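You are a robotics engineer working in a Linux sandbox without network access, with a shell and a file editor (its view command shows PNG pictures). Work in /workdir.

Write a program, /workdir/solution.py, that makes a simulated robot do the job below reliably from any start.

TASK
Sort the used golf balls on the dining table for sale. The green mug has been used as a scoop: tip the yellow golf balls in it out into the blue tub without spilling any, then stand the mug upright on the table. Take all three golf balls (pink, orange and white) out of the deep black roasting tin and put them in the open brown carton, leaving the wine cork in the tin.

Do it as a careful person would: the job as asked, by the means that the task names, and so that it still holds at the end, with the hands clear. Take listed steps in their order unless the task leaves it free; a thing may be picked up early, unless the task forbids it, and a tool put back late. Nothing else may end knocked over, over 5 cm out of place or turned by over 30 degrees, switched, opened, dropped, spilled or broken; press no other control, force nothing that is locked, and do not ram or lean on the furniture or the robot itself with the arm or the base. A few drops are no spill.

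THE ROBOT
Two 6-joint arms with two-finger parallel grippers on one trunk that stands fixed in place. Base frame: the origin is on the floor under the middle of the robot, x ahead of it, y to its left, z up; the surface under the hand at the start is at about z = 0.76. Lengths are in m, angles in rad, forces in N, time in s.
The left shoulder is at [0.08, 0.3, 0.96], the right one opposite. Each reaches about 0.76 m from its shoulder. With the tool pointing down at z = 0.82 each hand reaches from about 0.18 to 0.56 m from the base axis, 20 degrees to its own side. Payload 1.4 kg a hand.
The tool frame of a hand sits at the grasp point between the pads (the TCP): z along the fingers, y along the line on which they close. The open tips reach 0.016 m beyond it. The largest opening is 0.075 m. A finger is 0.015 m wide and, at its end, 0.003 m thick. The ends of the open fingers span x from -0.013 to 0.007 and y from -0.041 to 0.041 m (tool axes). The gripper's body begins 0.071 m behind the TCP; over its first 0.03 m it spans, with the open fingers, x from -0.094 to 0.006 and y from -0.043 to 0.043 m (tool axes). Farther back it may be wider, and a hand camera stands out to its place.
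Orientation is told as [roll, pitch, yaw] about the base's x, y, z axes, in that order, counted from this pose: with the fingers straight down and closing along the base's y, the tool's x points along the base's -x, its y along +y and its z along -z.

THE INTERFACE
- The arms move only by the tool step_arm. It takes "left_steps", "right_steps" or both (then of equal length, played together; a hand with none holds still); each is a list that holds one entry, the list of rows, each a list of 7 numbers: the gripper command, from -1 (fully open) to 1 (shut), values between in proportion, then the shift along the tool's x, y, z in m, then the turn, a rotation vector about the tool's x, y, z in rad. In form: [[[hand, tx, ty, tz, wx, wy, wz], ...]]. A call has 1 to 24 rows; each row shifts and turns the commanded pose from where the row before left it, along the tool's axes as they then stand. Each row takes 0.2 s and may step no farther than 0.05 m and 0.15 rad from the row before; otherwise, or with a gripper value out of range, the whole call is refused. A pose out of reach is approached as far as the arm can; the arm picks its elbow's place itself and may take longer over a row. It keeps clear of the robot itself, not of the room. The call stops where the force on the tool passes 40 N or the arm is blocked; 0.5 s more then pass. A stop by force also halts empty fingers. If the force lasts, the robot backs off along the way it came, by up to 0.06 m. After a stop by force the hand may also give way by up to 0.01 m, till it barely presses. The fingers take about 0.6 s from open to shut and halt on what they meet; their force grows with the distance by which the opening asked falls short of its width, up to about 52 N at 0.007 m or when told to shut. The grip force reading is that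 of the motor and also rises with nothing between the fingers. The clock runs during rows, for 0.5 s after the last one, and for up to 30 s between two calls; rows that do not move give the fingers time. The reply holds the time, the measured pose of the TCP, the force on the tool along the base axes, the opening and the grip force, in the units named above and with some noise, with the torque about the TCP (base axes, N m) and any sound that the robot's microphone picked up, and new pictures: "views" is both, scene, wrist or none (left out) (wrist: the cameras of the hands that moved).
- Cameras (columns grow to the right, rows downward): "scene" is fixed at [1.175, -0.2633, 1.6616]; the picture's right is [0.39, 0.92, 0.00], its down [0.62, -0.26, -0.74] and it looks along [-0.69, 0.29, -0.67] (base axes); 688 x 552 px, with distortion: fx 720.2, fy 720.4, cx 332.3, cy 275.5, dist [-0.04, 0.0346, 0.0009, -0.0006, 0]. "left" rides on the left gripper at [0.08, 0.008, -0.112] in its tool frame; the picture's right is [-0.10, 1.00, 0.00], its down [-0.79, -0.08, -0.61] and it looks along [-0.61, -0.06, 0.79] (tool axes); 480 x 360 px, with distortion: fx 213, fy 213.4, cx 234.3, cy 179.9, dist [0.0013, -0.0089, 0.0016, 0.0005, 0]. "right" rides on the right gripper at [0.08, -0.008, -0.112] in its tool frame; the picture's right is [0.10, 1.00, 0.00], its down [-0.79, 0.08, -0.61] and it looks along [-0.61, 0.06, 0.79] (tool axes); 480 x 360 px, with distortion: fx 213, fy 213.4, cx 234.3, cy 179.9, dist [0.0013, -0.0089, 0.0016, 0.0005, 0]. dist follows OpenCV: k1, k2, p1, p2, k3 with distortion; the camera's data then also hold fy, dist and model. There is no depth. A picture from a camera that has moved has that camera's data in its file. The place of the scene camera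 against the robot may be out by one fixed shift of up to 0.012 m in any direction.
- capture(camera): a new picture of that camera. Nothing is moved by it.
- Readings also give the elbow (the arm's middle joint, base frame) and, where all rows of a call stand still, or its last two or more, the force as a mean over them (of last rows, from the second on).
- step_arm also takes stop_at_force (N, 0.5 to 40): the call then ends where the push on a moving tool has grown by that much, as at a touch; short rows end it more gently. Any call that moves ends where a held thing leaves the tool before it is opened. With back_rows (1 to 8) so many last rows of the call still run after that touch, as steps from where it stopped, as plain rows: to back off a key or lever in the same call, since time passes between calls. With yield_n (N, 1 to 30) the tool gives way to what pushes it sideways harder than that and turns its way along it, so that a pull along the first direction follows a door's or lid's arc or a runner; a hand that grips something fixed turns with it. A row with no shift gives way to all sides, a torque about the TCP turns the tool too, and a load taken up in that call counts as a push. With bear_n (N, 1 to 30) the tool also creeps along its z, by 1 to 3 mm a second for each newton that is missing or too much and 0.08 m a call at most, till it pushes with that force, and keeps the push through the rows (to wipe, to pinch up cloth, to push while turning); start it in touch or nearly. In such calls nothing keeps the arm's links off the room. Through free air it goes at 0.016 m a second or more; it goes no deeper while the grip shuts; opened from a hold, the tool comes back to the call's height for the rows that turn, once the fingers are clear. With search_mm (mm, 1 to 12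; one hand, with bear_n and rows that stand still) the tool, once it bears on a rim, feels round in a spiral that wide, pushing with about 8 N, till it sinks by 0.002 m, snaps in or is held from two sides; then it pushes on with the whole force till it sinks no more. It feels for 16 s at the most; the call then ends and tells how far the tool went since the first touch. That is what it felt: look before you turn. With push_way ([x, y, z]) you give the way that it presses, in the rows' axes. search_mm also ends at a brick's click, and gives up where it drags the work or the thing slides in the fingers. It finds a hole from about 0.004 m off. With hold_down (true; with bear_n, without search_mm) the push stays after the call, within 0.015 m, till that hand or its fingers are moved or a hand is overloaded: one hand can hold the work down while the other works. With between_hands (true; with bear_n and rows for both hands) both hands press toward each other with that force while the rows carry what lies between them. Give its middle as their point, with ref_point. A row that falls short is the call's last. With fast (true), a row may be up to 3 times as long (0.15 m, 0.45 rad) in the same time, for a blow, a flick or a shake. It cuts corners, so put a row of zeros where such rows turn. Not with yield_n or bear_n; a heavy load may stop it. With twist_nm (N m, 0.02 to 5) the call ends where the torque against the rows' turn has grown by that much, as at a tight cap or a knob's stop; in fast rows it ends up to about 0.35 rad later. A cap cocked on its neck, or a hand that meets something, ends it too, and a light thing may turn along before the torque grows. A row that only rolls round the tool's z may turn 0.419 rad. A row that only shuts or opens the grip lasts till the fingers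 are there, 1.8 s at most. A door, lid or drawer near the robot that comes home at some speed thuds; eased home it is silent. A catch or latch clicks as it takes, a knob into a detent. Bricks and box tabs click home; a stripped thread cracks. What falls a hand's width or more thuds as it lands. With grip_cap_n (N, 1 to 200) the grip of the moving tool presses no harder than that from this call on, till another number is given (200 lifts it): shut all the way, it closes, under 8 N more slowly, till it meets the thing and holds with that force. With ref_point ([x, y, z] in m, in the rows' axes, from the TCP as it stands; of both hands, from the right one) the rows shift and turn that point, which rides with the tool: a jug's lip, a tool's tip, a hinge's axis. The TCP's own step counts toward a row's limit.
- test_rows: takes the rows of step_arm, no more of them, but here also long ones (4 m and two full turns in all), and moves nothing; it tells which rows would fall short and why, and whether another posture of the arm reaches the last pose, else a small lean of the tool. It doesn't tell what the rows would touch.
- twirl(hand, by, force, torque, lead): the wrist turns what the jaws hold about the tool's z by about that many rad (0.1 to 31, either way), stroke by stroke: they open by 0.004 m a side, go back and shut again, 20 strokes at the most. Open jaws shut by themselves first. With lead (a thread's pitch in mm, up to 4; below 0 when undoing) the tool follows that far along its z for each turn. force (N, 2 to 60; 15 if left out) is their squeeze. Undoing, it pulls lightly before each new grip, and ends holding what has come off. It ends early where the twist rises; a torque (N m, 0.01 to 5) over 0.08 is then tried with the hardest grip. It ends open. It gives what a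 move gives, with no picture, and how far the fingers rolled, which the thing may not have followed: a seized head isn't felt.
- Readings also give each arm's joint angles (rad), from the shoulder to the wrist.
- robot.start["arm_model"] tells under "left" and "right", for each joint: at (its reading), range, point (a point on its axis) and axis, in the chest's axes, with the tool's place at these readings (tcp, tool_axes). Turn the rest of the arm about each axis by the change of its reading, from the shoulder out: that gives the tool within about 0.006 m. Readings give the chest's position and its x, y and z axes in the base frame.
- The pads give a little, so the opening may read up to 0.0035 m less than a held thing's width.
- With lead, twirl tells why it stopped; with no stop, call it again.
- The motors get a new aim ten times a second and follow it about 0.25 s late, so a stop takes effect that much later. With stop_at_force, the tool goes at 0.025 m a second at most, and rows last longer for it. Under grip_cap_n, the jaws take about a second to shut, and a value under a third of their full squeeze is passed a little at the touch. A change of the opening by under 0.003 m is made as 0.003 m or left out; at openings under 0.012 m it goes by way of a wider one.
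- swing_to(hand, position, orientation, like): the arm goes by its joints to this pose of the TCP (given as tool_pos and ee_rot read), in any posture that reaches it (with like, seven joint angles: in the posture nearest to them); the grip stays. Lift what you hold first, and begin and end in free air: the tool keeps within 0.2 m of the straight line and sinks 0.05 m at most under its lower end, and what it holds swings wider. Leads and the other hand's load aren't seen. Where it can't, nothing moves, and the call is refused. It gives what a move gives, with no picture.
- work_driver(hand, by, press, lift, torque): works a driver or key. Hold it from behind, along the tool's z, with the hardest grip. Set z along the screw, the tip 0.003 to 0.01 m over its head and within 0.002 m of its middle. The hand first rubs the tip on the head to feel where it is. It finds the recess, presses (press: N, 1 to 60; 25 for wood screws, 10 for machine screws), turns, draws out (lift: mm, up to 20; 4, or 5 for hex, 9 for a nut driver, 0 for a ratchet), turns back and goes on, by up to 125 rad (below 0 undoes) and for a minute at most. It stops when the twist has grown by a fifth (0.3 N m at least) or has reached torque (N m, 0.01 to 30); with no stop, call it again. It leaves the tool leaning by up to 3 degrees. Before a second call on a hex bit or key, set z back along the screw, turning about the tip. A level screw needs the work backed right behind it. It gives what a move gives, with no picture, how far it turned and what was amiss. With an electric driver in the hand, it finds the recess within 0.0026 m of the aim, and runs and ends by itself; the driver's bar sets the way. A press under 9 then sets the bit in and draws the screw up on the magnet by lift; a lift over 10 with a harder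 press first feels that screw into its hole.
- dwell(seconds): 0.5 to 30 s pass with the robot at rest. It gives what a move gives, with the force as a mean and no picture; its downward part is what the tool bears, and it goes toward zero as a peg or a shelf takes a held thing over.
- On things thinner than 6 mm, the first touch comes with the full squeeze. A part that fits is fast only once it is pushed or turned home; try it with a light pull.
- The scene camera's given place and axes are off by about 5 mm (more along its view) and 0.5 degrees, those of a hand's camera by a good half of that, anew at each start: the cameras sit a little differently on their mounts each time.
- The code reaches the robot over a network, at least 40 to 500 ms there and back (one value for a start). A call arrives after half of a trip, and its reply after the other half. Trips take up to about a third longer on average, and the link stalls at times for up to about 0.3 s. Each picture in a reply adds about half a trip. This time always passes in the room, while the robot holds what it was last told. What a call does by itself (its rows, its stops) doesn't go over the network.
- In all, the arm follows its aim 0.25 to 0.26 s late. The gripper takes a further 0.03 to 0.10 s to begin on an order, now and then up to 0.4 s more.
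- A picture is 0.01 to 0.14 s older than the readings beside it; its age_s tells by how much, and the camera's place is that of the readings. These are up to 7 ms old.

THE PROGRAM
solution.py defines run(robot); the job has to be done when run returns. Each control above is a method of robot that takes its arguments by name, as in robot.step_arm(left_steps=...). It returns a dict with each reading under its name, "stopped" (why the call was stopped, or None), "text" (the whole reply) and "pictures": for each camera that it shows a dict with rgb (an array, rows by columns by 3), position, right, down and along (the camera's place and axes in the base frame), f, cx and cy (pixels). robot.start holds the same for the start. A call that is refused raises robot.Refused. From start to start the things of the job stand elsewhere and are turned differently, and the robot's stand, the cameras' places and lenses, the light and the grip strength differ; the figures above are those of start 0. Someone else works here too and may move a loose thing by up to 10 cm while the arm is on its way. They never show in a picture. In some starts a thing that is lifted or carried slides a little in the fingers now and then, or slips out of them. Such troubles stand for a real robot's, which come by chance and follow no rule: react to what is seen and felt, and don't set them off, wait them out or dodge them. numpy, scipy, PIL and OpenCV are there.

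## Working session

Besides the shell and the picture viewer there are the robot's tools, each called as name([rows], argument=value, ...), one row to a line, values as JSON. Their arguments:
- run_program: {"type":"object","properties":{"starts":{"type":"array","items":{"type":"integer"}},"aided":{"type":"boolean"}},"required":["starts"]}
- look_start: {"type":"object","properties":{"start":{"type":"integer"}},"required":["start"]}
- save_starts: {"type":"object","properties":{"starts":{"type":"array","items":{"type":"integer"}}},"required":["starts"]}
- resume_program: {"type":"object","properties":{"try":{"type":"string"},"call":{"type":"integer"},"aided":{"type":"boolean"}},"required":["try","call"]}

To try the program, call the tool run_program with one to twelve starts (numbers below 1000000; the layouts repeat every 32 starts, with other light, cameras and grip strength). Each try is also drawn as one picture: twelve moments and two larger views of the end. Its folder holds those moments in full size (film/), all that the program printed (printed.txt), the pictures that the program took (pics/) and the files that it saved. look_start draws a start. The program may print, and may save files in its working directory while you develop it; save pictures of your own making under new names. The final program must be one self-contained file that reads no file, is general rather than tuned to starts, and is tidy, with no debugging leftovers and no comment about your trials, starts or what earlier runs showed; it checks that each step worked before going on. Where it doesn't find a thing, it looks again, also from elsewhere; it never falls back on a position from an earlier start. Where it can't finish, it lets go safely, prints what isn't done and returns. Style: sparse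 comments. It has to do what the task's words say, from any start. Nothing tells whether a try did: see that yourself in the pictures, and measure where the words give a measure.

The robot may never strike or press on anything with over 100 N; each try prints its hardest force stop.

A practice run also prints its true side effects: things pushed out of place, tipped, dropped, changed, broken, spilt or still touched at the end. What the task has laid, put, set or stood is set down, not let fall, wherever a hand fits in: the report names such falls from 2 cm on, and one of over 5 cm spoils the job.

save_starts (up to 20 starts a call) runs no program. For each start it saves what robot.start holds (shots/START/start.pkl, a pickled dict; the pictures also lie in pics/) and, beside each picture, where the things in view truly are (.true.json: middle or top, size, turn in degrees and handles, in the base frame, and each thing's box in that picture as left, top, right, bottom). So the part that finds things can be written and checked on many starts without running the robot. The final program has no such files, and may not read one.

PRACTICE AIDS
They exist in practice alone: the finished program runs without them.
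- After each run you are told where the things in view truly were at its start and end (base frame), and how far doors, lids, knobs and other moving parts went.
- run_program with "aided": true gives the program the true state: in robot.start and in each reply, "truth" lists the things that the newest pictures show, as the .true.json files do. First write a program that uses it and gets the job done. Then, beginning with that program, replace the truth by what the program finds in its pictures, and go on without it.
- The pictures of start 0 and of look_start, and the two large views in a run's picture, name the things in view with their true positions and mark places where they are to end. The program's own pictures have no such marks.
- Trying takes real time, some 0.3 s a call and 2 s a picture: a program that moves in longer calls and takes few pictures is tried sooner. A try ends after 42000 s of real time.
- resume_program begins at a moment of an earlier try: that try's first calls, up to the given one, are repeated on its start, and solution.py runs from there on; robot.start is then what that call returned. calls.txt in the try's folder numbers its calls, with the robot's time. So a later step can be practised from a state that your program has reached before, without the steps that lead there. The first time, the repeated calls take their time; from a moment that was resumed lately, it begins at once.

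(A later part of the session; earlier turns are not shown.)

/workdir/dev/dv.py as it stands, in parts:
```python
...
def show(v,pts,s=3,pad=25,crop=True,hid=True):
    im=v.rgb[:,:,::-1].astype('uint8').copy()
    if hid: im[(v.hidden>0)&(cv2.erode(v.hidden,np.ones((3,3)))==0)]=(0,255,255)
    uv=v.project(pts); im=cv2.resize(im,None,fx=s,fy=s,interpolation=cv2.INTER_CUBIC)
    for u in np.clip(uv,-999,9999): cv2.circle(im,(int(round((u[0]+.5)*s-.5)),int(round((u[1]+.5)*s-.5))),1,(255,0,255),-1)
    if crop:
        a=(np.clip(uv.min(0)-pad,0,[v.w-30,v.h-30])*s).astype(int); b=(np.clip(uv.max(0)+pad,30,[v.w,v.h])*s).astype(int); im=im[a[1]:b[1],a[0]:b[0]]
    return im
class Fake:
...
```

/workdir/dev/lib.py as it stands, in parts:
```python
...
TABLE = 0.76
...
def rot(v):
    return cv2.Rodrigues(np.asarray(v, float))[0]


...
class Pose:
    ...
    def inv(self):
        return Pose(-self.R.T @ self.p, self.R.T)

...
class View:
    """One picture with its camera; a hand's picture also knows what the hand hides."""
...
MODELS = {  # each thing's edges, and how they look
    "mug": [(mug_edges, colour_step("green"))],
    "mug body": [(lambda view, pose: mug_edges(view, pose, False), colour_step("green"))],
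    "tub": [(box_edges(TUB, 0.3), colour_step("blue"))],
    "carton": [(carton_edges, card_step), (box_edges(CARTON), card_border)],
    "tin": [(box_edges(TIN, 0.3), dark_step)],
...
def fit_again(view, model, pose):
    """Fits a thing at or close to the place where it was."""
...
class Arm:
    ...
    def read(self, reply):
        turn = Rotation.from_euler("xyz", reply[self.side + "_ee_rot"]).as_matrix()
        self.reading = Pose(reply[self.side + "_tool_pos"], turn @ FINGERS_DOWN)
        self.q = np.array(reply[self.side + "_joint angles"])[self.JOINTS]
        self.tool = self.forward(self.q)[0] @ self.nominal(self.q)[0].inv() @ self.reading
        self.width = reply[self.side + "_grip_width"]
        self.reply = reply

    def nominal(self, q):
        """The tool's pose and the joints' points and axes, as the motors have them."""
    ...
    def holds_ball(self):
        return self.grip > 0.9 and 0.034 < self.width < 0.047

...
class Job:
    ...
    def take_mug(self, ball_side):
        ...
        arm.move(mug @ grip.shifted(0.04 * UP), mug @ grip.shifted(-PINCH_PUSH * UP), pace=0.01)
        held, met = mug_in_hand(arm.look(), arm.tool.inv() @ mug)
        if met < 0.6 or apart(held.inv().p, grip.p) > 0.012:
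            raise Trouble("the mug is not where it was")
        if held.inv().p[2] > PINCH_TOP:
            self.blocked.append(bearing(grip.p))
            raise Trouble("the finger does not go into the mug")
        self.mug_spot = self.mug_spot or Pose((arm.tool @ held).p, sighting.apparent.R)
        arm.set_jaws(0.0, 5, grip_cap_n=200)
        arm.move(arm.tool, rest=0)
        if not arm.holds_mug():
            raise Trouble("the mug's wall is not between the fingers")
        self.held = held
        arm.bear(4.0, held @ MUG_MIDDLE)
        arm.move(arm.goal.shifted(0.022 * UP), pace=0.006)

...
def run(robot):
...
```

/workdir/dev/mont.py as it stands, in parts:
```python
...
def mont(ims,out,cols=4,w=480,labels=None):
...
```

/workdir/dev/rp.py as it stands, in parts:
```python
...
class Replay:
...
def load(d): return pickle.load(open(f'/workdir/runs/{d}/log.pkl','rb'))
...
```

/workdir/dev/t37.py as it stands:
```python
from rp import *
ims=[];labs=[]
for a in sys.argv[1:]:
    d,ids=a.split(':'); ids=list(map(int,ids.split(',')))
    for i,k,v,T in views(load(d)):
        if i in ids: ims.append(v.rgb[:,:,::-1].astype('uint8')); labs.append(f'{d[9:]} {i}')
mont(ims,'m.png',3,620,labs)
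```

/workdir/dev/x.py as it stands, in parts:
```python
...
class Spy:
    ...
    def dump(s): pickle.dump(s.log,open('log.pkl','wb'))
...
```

View /workdir/runs/025_start1025/film.png

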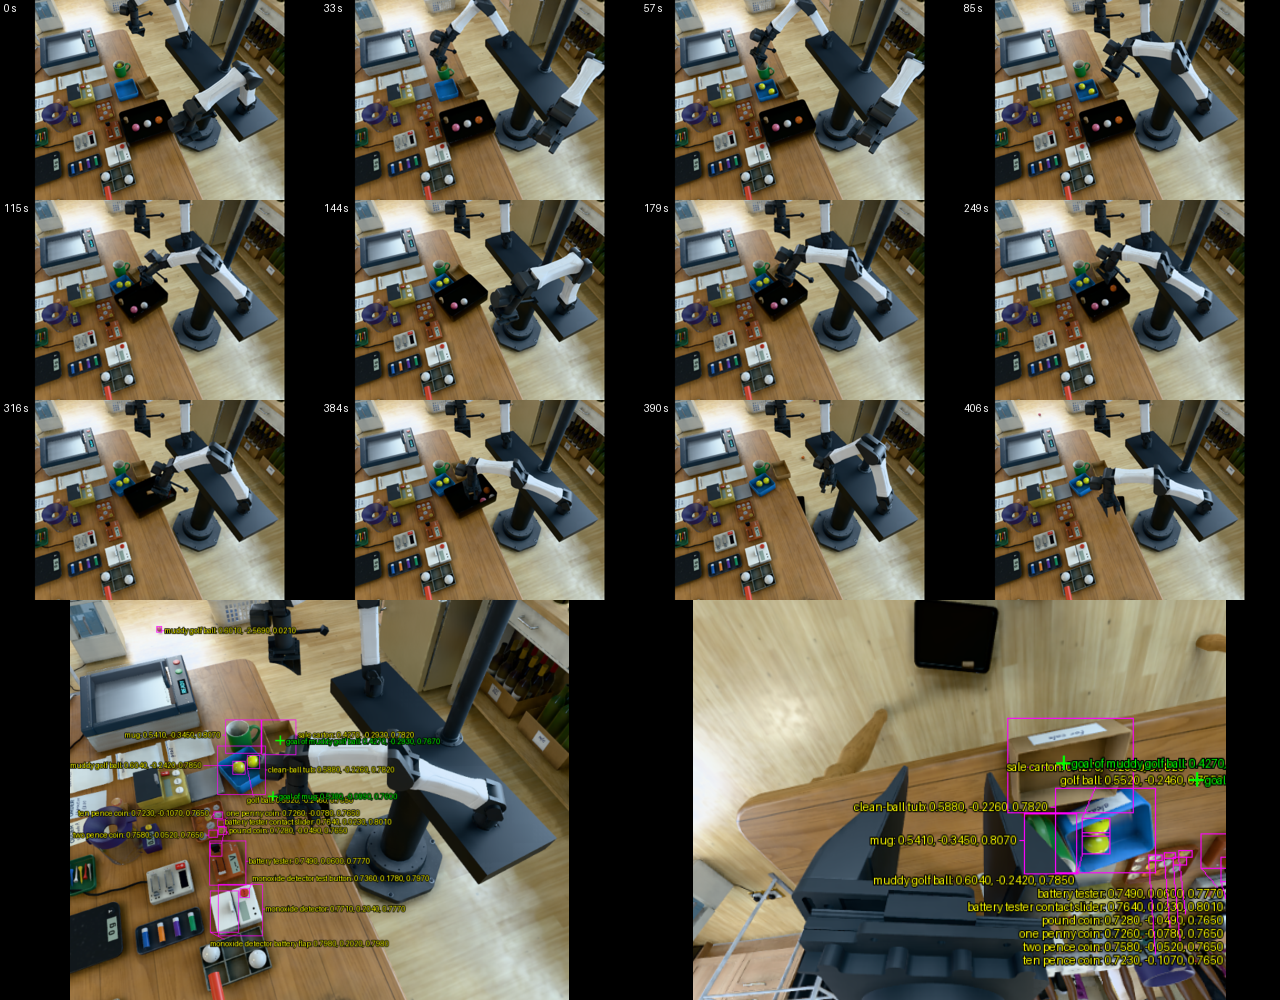

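```bash
cd /workdir/dev; cat > t56.py <<'E'
from rp import *
d,side,a,b=sys.argv[1],sys.argv[2],int(sys.argv[3]),int(sys.argv[4])
log=load(d); A=Arm(Fake(log[0][2]),side); aim=A.aim
for i,(n,kw,o) in enumerate(log):
    if n=='step_arm' and side+'_steps' in kw:
        P=[]
        for r in kw[side+'_steps'][0]: aim=aim@Pose(r[1:4],rot(r[4:7])); P.append(aim)
        A.read(o)
        if a<=i<=b:
            print(i,o['clock'],'rows',[tuple((p.p*1e3-[0,0,760]).round().astype(int).tolist()) for p in P],'\n    read',(A.reading.p*1e3-[0,0,760]).round(),o[side+'_force'],A.q.round(2),A.width)
        if o['stopped']: aim=A.tool
E
python3 t56.py 025_start1025 left 58 75; python3 t37.py 025_start1025:55,57,62,67,75,77
```

```text
58 98.6 rows [(485, 117, 62), (485, 117, 45), (485, 117, 29), (485, 117, 12), (485, 117, 12)] 
    read [488. 116.  20.] [-0.8, 1.0, 3.3] [0.4  0.96 1.2  0.83 1.62 0.28] 0.0659
59 99.6 rows [(492, 117, 15), (492, 117, 15)] 
    read [490. 116.  20.] [-6.5, 2.5, 1.3] [0.39 0.97 1.19 0.84 1.62 0.28] 0.0659
60 100.5 rows [(488, 117, 18), (488, 117, 18)] 
    read [490. 116.  20.] [5.1, -2.8, 1.9] [0.39 0.96 1.21 0.82 1.61 0.27] 0.0659
61 101.5 rows [(487, 116, 12), (487, 116, 12)] 
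    read [490. 115.  20.] [-2.9, 1.4, 2.8] [0.4  0.96 1.2  0.82 1.62 0.27] 0.0659
63 102.6 rows [(495, 115, 8), (495, 115, 8)] 
    read [491. 115.  20.] [-6.7, 3.2, 4.4] [0.4  0.98 1.16 0.86 1.62 0.27] 0.0659
64 103.5 rows [(503, 114, 4), (503, 114, 4)] 
    read [493. 115.  20.] [-6.4, 1.9, 5.4] [0.39 1.   1.12 0.89 1.62 0.27] 0.0659
65 104.5 rows [(499, 116, -4), (499, 116, -4)] 
    read [493. 115.  20.] [-3.0, 2.2, 7.9] [0.39 1.   1.12 0.9  1.62 0.27] 0.0659
66 105.4 rows [(495, 117, -8), (495, 117, -8)] 
    read [492. 115.  20.] [1.3, -0.1, 11.0] [0.39 1.   1.12 0.89 1.61 0.27] 0.0657
68 108.3 rows [(495, 117, -8), (495, 117, -8), (495, 117, -8), (495, 117, -8), (495, 117, -8), (495, 117, -8)] 
    read [495. 115.  20.] [-5.9, 1.4, 9.2] [0.39 1.   1.12 0.89 1.61 0.27] 0.0409
69 109.0 rows [(496, 117, -6)] 
    read [495. 115.  20.] [1.3, -0.3, 10.4] [0.39 1.   1.12 0.88 1.61 0.27] 0.0409
70 110.4 rows [(503, 114, 13), (503, 114, 20), (504, 114, 26), (504, 114, 26)] 
    read [497. 114.  23.] [-1.9, 1.3, -0.3] [0.39 1.   1.11 0.89 1.61 0.27] 0.0409
71 114.8 rows [(505, 113, 50), (505, 113, 73), (506, 112, 97), (500, 84, 93), (497, 57, 93), (494, 30, 93), (491, 4, 93), (487, -23, 90), (482, -48, 70), (478, -74, 60), (478, -104, 66), (475, -130, 66), (471, -157, 65), (470, -155, 61), (470, -155, 61)] 
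    read [ 482. -134.   71.] [-0.6, 4.9, 1.8] [0.91 0.99 1.14 0.28 2.1  0.43] 0.0409
72 115.7 rows [(460, -171, 82), (460, -171, 82)] 
    read [ 475. -141.   71.] [-1.7, 8.8, -2.2] [0.92 0.99 1.14 0.29 2.07 0.43] 0.0409
73 116.7 rows [(456, -177, 90), (456, -177, 90)] 
    read [ 464. -151.   71.] [0.2, 3.6, -2.0] [0.94 0.98 1.13 0.3  2.05 0.44] 0.0409
74 117.6 rows [(461, -172, 92), (461, -172, 92)] 
    read [ 463. -151.   71.] [4.0, -3.8, -2.1] [0.94 0.98 1.14 0.3  2.04 0.44] 0.0409
```

View /workdir/dev/m.png

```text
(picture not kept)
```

```bash
cd /workdir/dev; cat > t57.py <<'E'
from rp import *
from multiprocessing import Pool
import io,contextlib
def one(d):
    cv2.setNumThreads(1)
    log=load(d); r=Replay(log); out=[]; last={}
    sj=lib.Arm.set_jaws; fb=lib.find_balls
    def f(v,c,*a,**k):
        o=fb(v,c,*a,**k)
        if o and v.tool is not None: last['b']=((v.tool.inv()@o[0])*1e3).round().astype(int).tolist()
        return o
    def g(a,opening,rest=3,**k):
        if k.get('grip_cap_n')==30 or (a.holds_ball() and opening>0):
            b=a.nominal(a.goal_q+a.bias)[0].p-a.nominal(a.goal_q)[0].p
            out.append('%s z%.0f cal%+.0f lag%+.0f bias%s F%.0f %s'%('P' if opening==0 else 'R',(a.reading.p[2]-TABLE)*1e3,(a.tool.p-a.reading.p)[2]*1e3,(a.tool.p-a.goal.p)[2]*1e3,str((b*1e3).round().astype(int).tolist()).replace(' ',''),a.reply[a.side+'_force'][2],str(last['b']).replace(' ','') if opening==0 else ''))
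            if len(out)==6 or (d.endswith('1025')): raise Done
        return sj(a,opening,rest,**k)
    lib.Arm.set_jaws=g; lib.find_balls=f
    try:
        with contextlib.redirect_stdout(io.StringIO()): lib.run(r)
    except Done: pass
    lib.Arm.set_jaws=sj; lib.find_balls=fb
    return d[9:]+'  '+' | '.join(out[::2])+'\n      '+' | '.join(out[1::2])
with Pool(2) as p:
    for s in p.imap(one,sys.argv[1:]): print(s)
E
time OMP_NUM_THREADS=1 python3 t57.py $(ls ../runs | grep ^025)
```

```text
1025  P z20 cal+15 lag+5 bias[1,0,-17] F11 [-3,1,6]
      
1026  P z31 cal-2 lag-2 bias[0,1,2] F-0 [-5,1,4] | P z35 cal-3 lag-0 bias[0,0,0] F2 [-1,-1,6] | P z35 cal-6 lag-2 bias[0,0,3] F0 [-3,0,3]
      R z42 cal-7 lag-1 bias[1,-1,-3] F-0  | R z45 cal-8 lag+1 bias[2,0,-1] F1  | R z45 cal-6 lag+2 bias[3,1,1] F0 
1028  P z26 cal+4 lag+0 bias[2,0,1] F2 [13,-3,72] | P z28 cal+4 lag-1 bias[1,1,0] F1 [-7,-2,3] | P z24 cal+5 lag+0 bias[0,0,1] F-0 [-7,-2,5]
      R z30 cal+7 lag+1 bias[1,1,0] F2  | R z39 cal+6 lag+2 bias[1,1,1] F2  | R z33 cal+6 lag+1 bias[1,0,0] F0 
1033  P z26 cal+3 lag-1 bias[1,-1,-2] F1 [-5,0,5] | P z28 cal+3 lag+1 bias[1,-2,5] F-1 [-4,0,6] | P z26 cal+4 lag-0 bias[1,0,-1] F-0 [-2,0,4]
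      R z28 cal+4 lag-1 bias[0,-1,-3] F2  | R z35 cal+3 lag+2 bias[-1,0,0] F1  | R z30 cal+3 lag-5 bias[0,-1,-3] F-2 
1035  P z27 cal+3 lag-0 bias[0,0,0] F1 [-6,-1,6] | P z25 cal+4 lag-1 bias[1,1,3] F-1 [-6,-3,5] | P z25 cal+6 lag+1 bias[-1,-2,-1] F0 [-2,-1,6]
      R z33 cal+6 lag+2 bias[0,0,0] F1  | R z33 cal+6 lag+1 bias[2,-1,-1] F2  | R z30 cal+5 lag+4 bias[0,1,-2] F-0 
1039  P z27 cal+4 lag+1 bias[1,-1,1] F1 [18,-1,70] | P z26 cal+5 lag+0 bias[1,-1,-1] F2 [-4,0,5] | P z24 cal+4 lag-2 bias[1,-1,-1] F1 [-5,-1,4]
      R z30 cal+3 lag+1 bias[1,-1,-1] F1  | R z35 cal+5 lag+1 bias[1,1,-2] F1  | R z32 cal+5 lag-3 bias[1,0,-2] F-1 
1043  P z34 cal-7 lag-1 bias[0,0,0] F2 [-3,-1,4] | P z37 cal-9 lag-0 bias[1,0,-1] F1 [-3,-1,6] | P z38 cal-13 lag-1 bias[1,0,-1] F2 [-1,0,4]
      R z45 cal-13 lag-0 bias[1,1,-2] F2  | R z43 cal-14 lag+2 bias[0,0,-1] F1  | R z42 cal-12 lag+0 bias[0,-1,-1] F2 
1046  P z33 cal-3 lag+0 bias[0,0,0] F1 [-5,0,5] | P z35 cal-4 lag+1 bias[2,0,-1] F1 [-3,-2,6] | P z33 cal-6 lag+0 bias[4,1,7] F-2 [-3,-2,4]
      R z43 cal-5 lag+2 bias[1,-1,1] F1  | R z40 cal-6 lag-0 bias[1,0,-2] F1  | R z36 cal-5 lag+1 bias[1,2,-2] F3 
1047  P z30 cal-0 lag-1 bias[0,0,0] F2 [17,-1,69] | P z34 cal+1 lag+1 bias[1,0,1] F-2 [-5,0,5] | P z32 cal-2 lag-0 bias[0,1,-1] F-2 [-4,0,4]
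      R z43 cal-1 lag+1 bias[1,0,0] F0  | R z37 cal-0 lag-3 bias[1,-1,-2] F1  | R z42 cal-0 lag-0 bias[1,-1,1] F1 
1050  P z25 cal+6 lag-1 bias[0,0,0] F2 [9,-3,73] | P z28 cal+8 lag+0 bias[1,0,-1] F3 [-5,-2,5] | P z29 cal+5 lag+1 bias[2,-1,0] F1 [-4,-2,5]
      R z28 cal+5 lag+2 bias[1,0,0] F2  | R z29 cal+6 lag+13 bias[-2,3,-14] F7  | R z34 cal+7 lag+2 bias[-1,1,-5] F2 
1051  P z29 cal-0 lag-1 bias[0,0,1] F3 [15,0,69] | P z31 cal+1 lag+1 bias[1,0,1] F2 [-3,0,6] | P z34 cal-3 lag+2 bias[1,0,4] F-2 [-4,-1,5]
      R z39 cal-1 lag+1 bias[1,2,-1] F0  | R z37 cal+0 lag-1 bias[0,0,-1] F-2  | R z41 cal+0 lag+1 bias[3,-1,2] F2 
1055  P z29 cal-0 lag+0 bias[0,0,0] F1 [-5,-2,6] | P z30 cal-1 lag+0 bias[0,1,-1] F2 [-2,-2,6] | P z32 cal-4 lag+1 bias[4,-2,3] F-1 [-1,0,5]
      R z39 cal-3 lag+2 bias[-1,-2,2] F1  | R z38 cal-2 lag+0 bias[1,1,-1] F1  | R z33 cal-1 lag+2 bias[0,0,0] F1 
real	1m53.704s
user	3m36.029s
sys	0m1.200s
```

```bash
cd /workdir/dev; python3 rp.py 025_start1050 2>&1 | cut -c1-150 | awk '$1>=44' | grep -v "^[0-9]* [a-z]* $" | head -60; python3 t56.py 025_start1050 left 86 90 | cut -c1-260
```

```text
47 locate [-1. -3.  7.] [2.1 0.6 3. ]
47 left learn [ 0.5  0.  -0.9  1.5  2.2  2.9] [-1. -1. -0. -2. -2.] res [2]
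47 refit carton err [ 1. -3.  8.] 0.6 met 0.78 seen 0.99 lean [-1.4 -0.7]
47 carton err [ 18. -24.  -1.] 0.9 met 0.70 seen 0.98 lean [-0.2 -1.3]
47 orange [-2. -1.  1.] in tool [  7.3 -24.5 251.5]
47 white [-1.  0.  1.] in tool [-58.8 -10.7 269. ]
47 pink [-1.  0.  1.] in tool [-125.9    3.3  287.2]
50 locate [18. -6.  8.] [ 4.   4.9 -0. ]
50 left learn [ 0.2  0.3 -2.2  4.2  1.6  2.9] [-4. -0. -0. 11. -5.] res [3, 12]
50 refit carton err [ 7. -4.  6.] 0.2 met 0.76 seen 1.00 lean [ 0.  -2.3]
50 carton err [ 8. -4.  6.] 0.2 met 0.76 seen 1.00 lean [ 0.2 -2.4]
52 refit tub err [ 5. -5.  7.] 1.7 met 1.00 seen 1.00 lean [-1.  -0.9]
52 yellow [10. -8.  1.] [10. -9.  2.] in tool [-10.1  -4.7 151. ]
55 refit tin err [ 7. -3.  5.] 0.7 met 1.00 seen 0.83 lean [-0.8 -1.2]
55 cork [array([ 6.,  1., -2.])]
55 orange [ 1. -2.  2.] in tool [ 46.9 -19.2 208.6]
55 white [1. 0. 2.] in tool [-17.2   2.2 226. ]
55 pink [1. 1. 1.] in tool [-81.1  23.4 243.9]
55 plan [0.456 0.106 0.79 ] yaw -11 lean 20 room 0.026
57 orange [11. -8.  4.] in tool [ 8.9 -3.4 73. ]
62 plan [ 0.43  -0.215  0.792] yaw -24 lean 44 room 0.004
67 refit carton err [25.  7.  5.] -3.8 met 0.66 seen 0.73 lean [4.3 1.6]
67 plan [ 0.448 -0.199  0.791] yaw -24 lean 44 room 0.007
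73 orange [15. -8.  9.] in tool [36.2 -3.3 48.9]
75 refit tin err [ 6. -3.  4.] 0.6 met 0.98 seen 0.75 lean [-0.3 -1.2]
75 cork [array([ 4., -0., -2.])]
75 white [-0. -1.  2.] in tool [ -6.8  -2.7 228.9]
75 pink [-1.  0.  1.] in tool [-70.7  17.8 247.5]
75 plan [0.524 0.098 0.79 ] yaw -8 lean 10 room 0.023
77 white [ 7. -3.  7.] in tool [ 0.8 -1.  68.2]
79 white [10. -5.  7.] in tool [-5.2 -2.3  4.7]
82 plan [ 0.462 -0.157  0.792] yaw -18 lean 37 room 0.001
85 refit carton err [21. -8. -5.] 1.2 met 0.60 seen 0.77 lean [-0.3  0.4]
85 orange [13. -9.  7.] in tool [ 31.4 -49.9  51.4]
85 plan [ 0.46  -0.165  0.782] yaw -18 lean 37 room 0.000
91 white [15. -6.  8.] in tool [16.7 -1.7 50.1]
91 orange [ 16. -10.   7.] in tool [ 13.4 -78.   52. ]
93 refit tin err [ 6. -2.  4.] 0.6 met 0.96 seen 0.74 lean [-0.1 -1.2]
93 cork [array([ 7., -2., -2.])]
93 pink [0. 0. 1.] in tool [-84.2  19.4 233.9]
93 plan [0.594 0.092 0.788] yaw -21 lean 30 room 0.022
97 pink [ 8. -7.  6.] in tool [21.7 -3.8 65.6]
100 pink [ 10. -11.   6.] in tool [-3.9 -2.4  5.3]
103 plan [ 0.423 -0.183  0.788] yaw -10 lean 37 room 0.008
107 refit carton err [ 9. -3. 12.] 0.1 met 0.92 seen 0.84 lean [-0.5 -2.2]
107 orange [18. -8.  7.] in tool [  3.9 -49.6  68.2]
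107 white [19. -4.  7.] in tool [-4.2 26.8 74. ]
107 plan [ 0.429 -0.182  0.799] yaw -10 lean 37 room 0.008
112 white [26. -2.  6.] in tool [-13.2  34.5  77.1]
112 pink [ -0. -37.  -1.] in tool [ 6.7 -5.  70.5]
112 orange [20. -7.  7.] in tool [ -0.7 -55.1  64.5]
114 refit carton err [12. -6.  9.] 0.9 met 0.76 seen 0.98 lean [-1.  -2.7]
114 carton err [11. -6. 10.] 1.1 met 0.78 seen 0.98 lean [-1.2 -2.5]
114 orange [ 13. -12.   1.] in tool [-29.3 -26.9 165.2]
114 white [11. -8.  3.] in tool [ 12.5  45.4 136.2]
114 pink [10. -8.  4.] in tool [ 15.7  -5.6 132.6]
Done.
86 152.6 rows [(455, -158, 83), (453, -166, 83), (451, -163, 58)] 
    read [ 454. -164.   67.] [7.3, -9.2, 2.7] [0.92 1.1  0.84 0.6  1.9  0.46] 0.0414
87 154.4 rows [(451, -163, 48), (450, -163, 38), (450, -162, 28), (450, -162, 18), (450, -162, 8), (450, -162, 8)] 
    read [ 453. -167.   30.] [-0.1, 0.4, 4.6] [0.93 1.14 0.93 0.46 1.9  0.46] 0.0414
88 155.4 rows [(445, -160, -3), (445, -160, -3)] 
    read [ 454. -168.   29.] [2.9, -4.1, 7.4] [0.93 1.14 0.94 0.44 1.9  0.45] 0.0414
89 157.1 rows [(445, -160, -3), (445, -160, -3), (445, -160, -3), (445, -160, -3)] 
    read [ 453. -170.   25.] [-0.8, 0.0, 4.6] [0.93 1.15 0.94 0.43 1.9  0.45] 0.0484
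90 158.7 rows [(449, -164, 29), (449, -165, 49), (449, -165, 68), (450, -166, 88), (450, -166, 88)] 
    read [ 448. -162.   77.] [-0.6, -0.2, -1.4] [0.93 1.11 0.78 0.69 1.89 0.45] 0.0484
```

```bash
cd /workdir/dev; cat > t58.py <<'E'
# collect close carton fits and locate cases from runs made with lib_old
import sys, lib_old; sys.modules['lib']=lib_old
from rp import *
from multiprocessing import Pool
import io,contextlib
def pk(v): return dict(v.__dict__,layers={},rgb=v.rgb.astype('uint8'),tool=(v.tool.p,v.tool.R))
def one(d):
    cv2.setNumThreads(1)
    log=load(d); r=Replay(log); C=[];L=[]; f=lib.fit_again; lo=lib.locate
    def h(view,name,pose):
        if name=='carton' and view.tool is not None: C.append((d,r.i,pk(view),(pose.p,pose.R),r.truth))
        if d.endswith('1025') and r.i>60: raise Done
        return f(view,name,pose)
    def g(view,things):
        L.append((d,r.i,pk(view),[(m,p.p,p.R) for m,p in things],r.truth)); return lo(view,things)
    lib.fit_again=h; lib.locate=g
    try:
        with contextlib.redirect_stdout(io.StringIO()): lib.run(r)
    except Done: pass
    lib.fit_again=f; lib.locate=lo
    return C,L
with Pool(2) as p: R=p.map(one,sys.argv[1:])
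pickle.dump(sum([c for c,l in R],[]),open('cases/cartons.pkl','wb')); pickle.dump(sum([l for c,l in R],[]),open('cases/locates.pkl','wb'))
E
time OMP_NUM_THREADS=1 python3 t58.py $(ls ../runs | grep ^025)
cat >> rp.py <<'E'
def unpk(vd):
    v=View.__new__(View); v.__dict__.update(vd); v.tool=Pose(*vd['tool']); v.rgb=v.rgb.astype('float32'); v.layers={}; return v
E
cat > t59.py <<'E'
from rp import *
ims=[];labs=[]
for d,i,vd,p,T in pickle.load(open('cases/cartons.pkl','rb')):
    if not any(f'{d[9:]}:{i}'.startswith(a) for a in sys.argv[1:]): continue
    v=unpk(vd); s=fit_again(v,'carton',Pose(*p))
    ims.append(show(v,np.vstack([e(v,s.apparent)[0] for e,_ in MODELS['carton']]),3,20)); labs.append(f'{d[9:]} {i} {s.met:.2f}')
mont(ims[:9],'m.png',3,620,labs)
E
python3 t59.py 1050 1025:4 1025:5
```

```text
real	2m16.618s
user	4m6.565s
sys	0m0.844s
```

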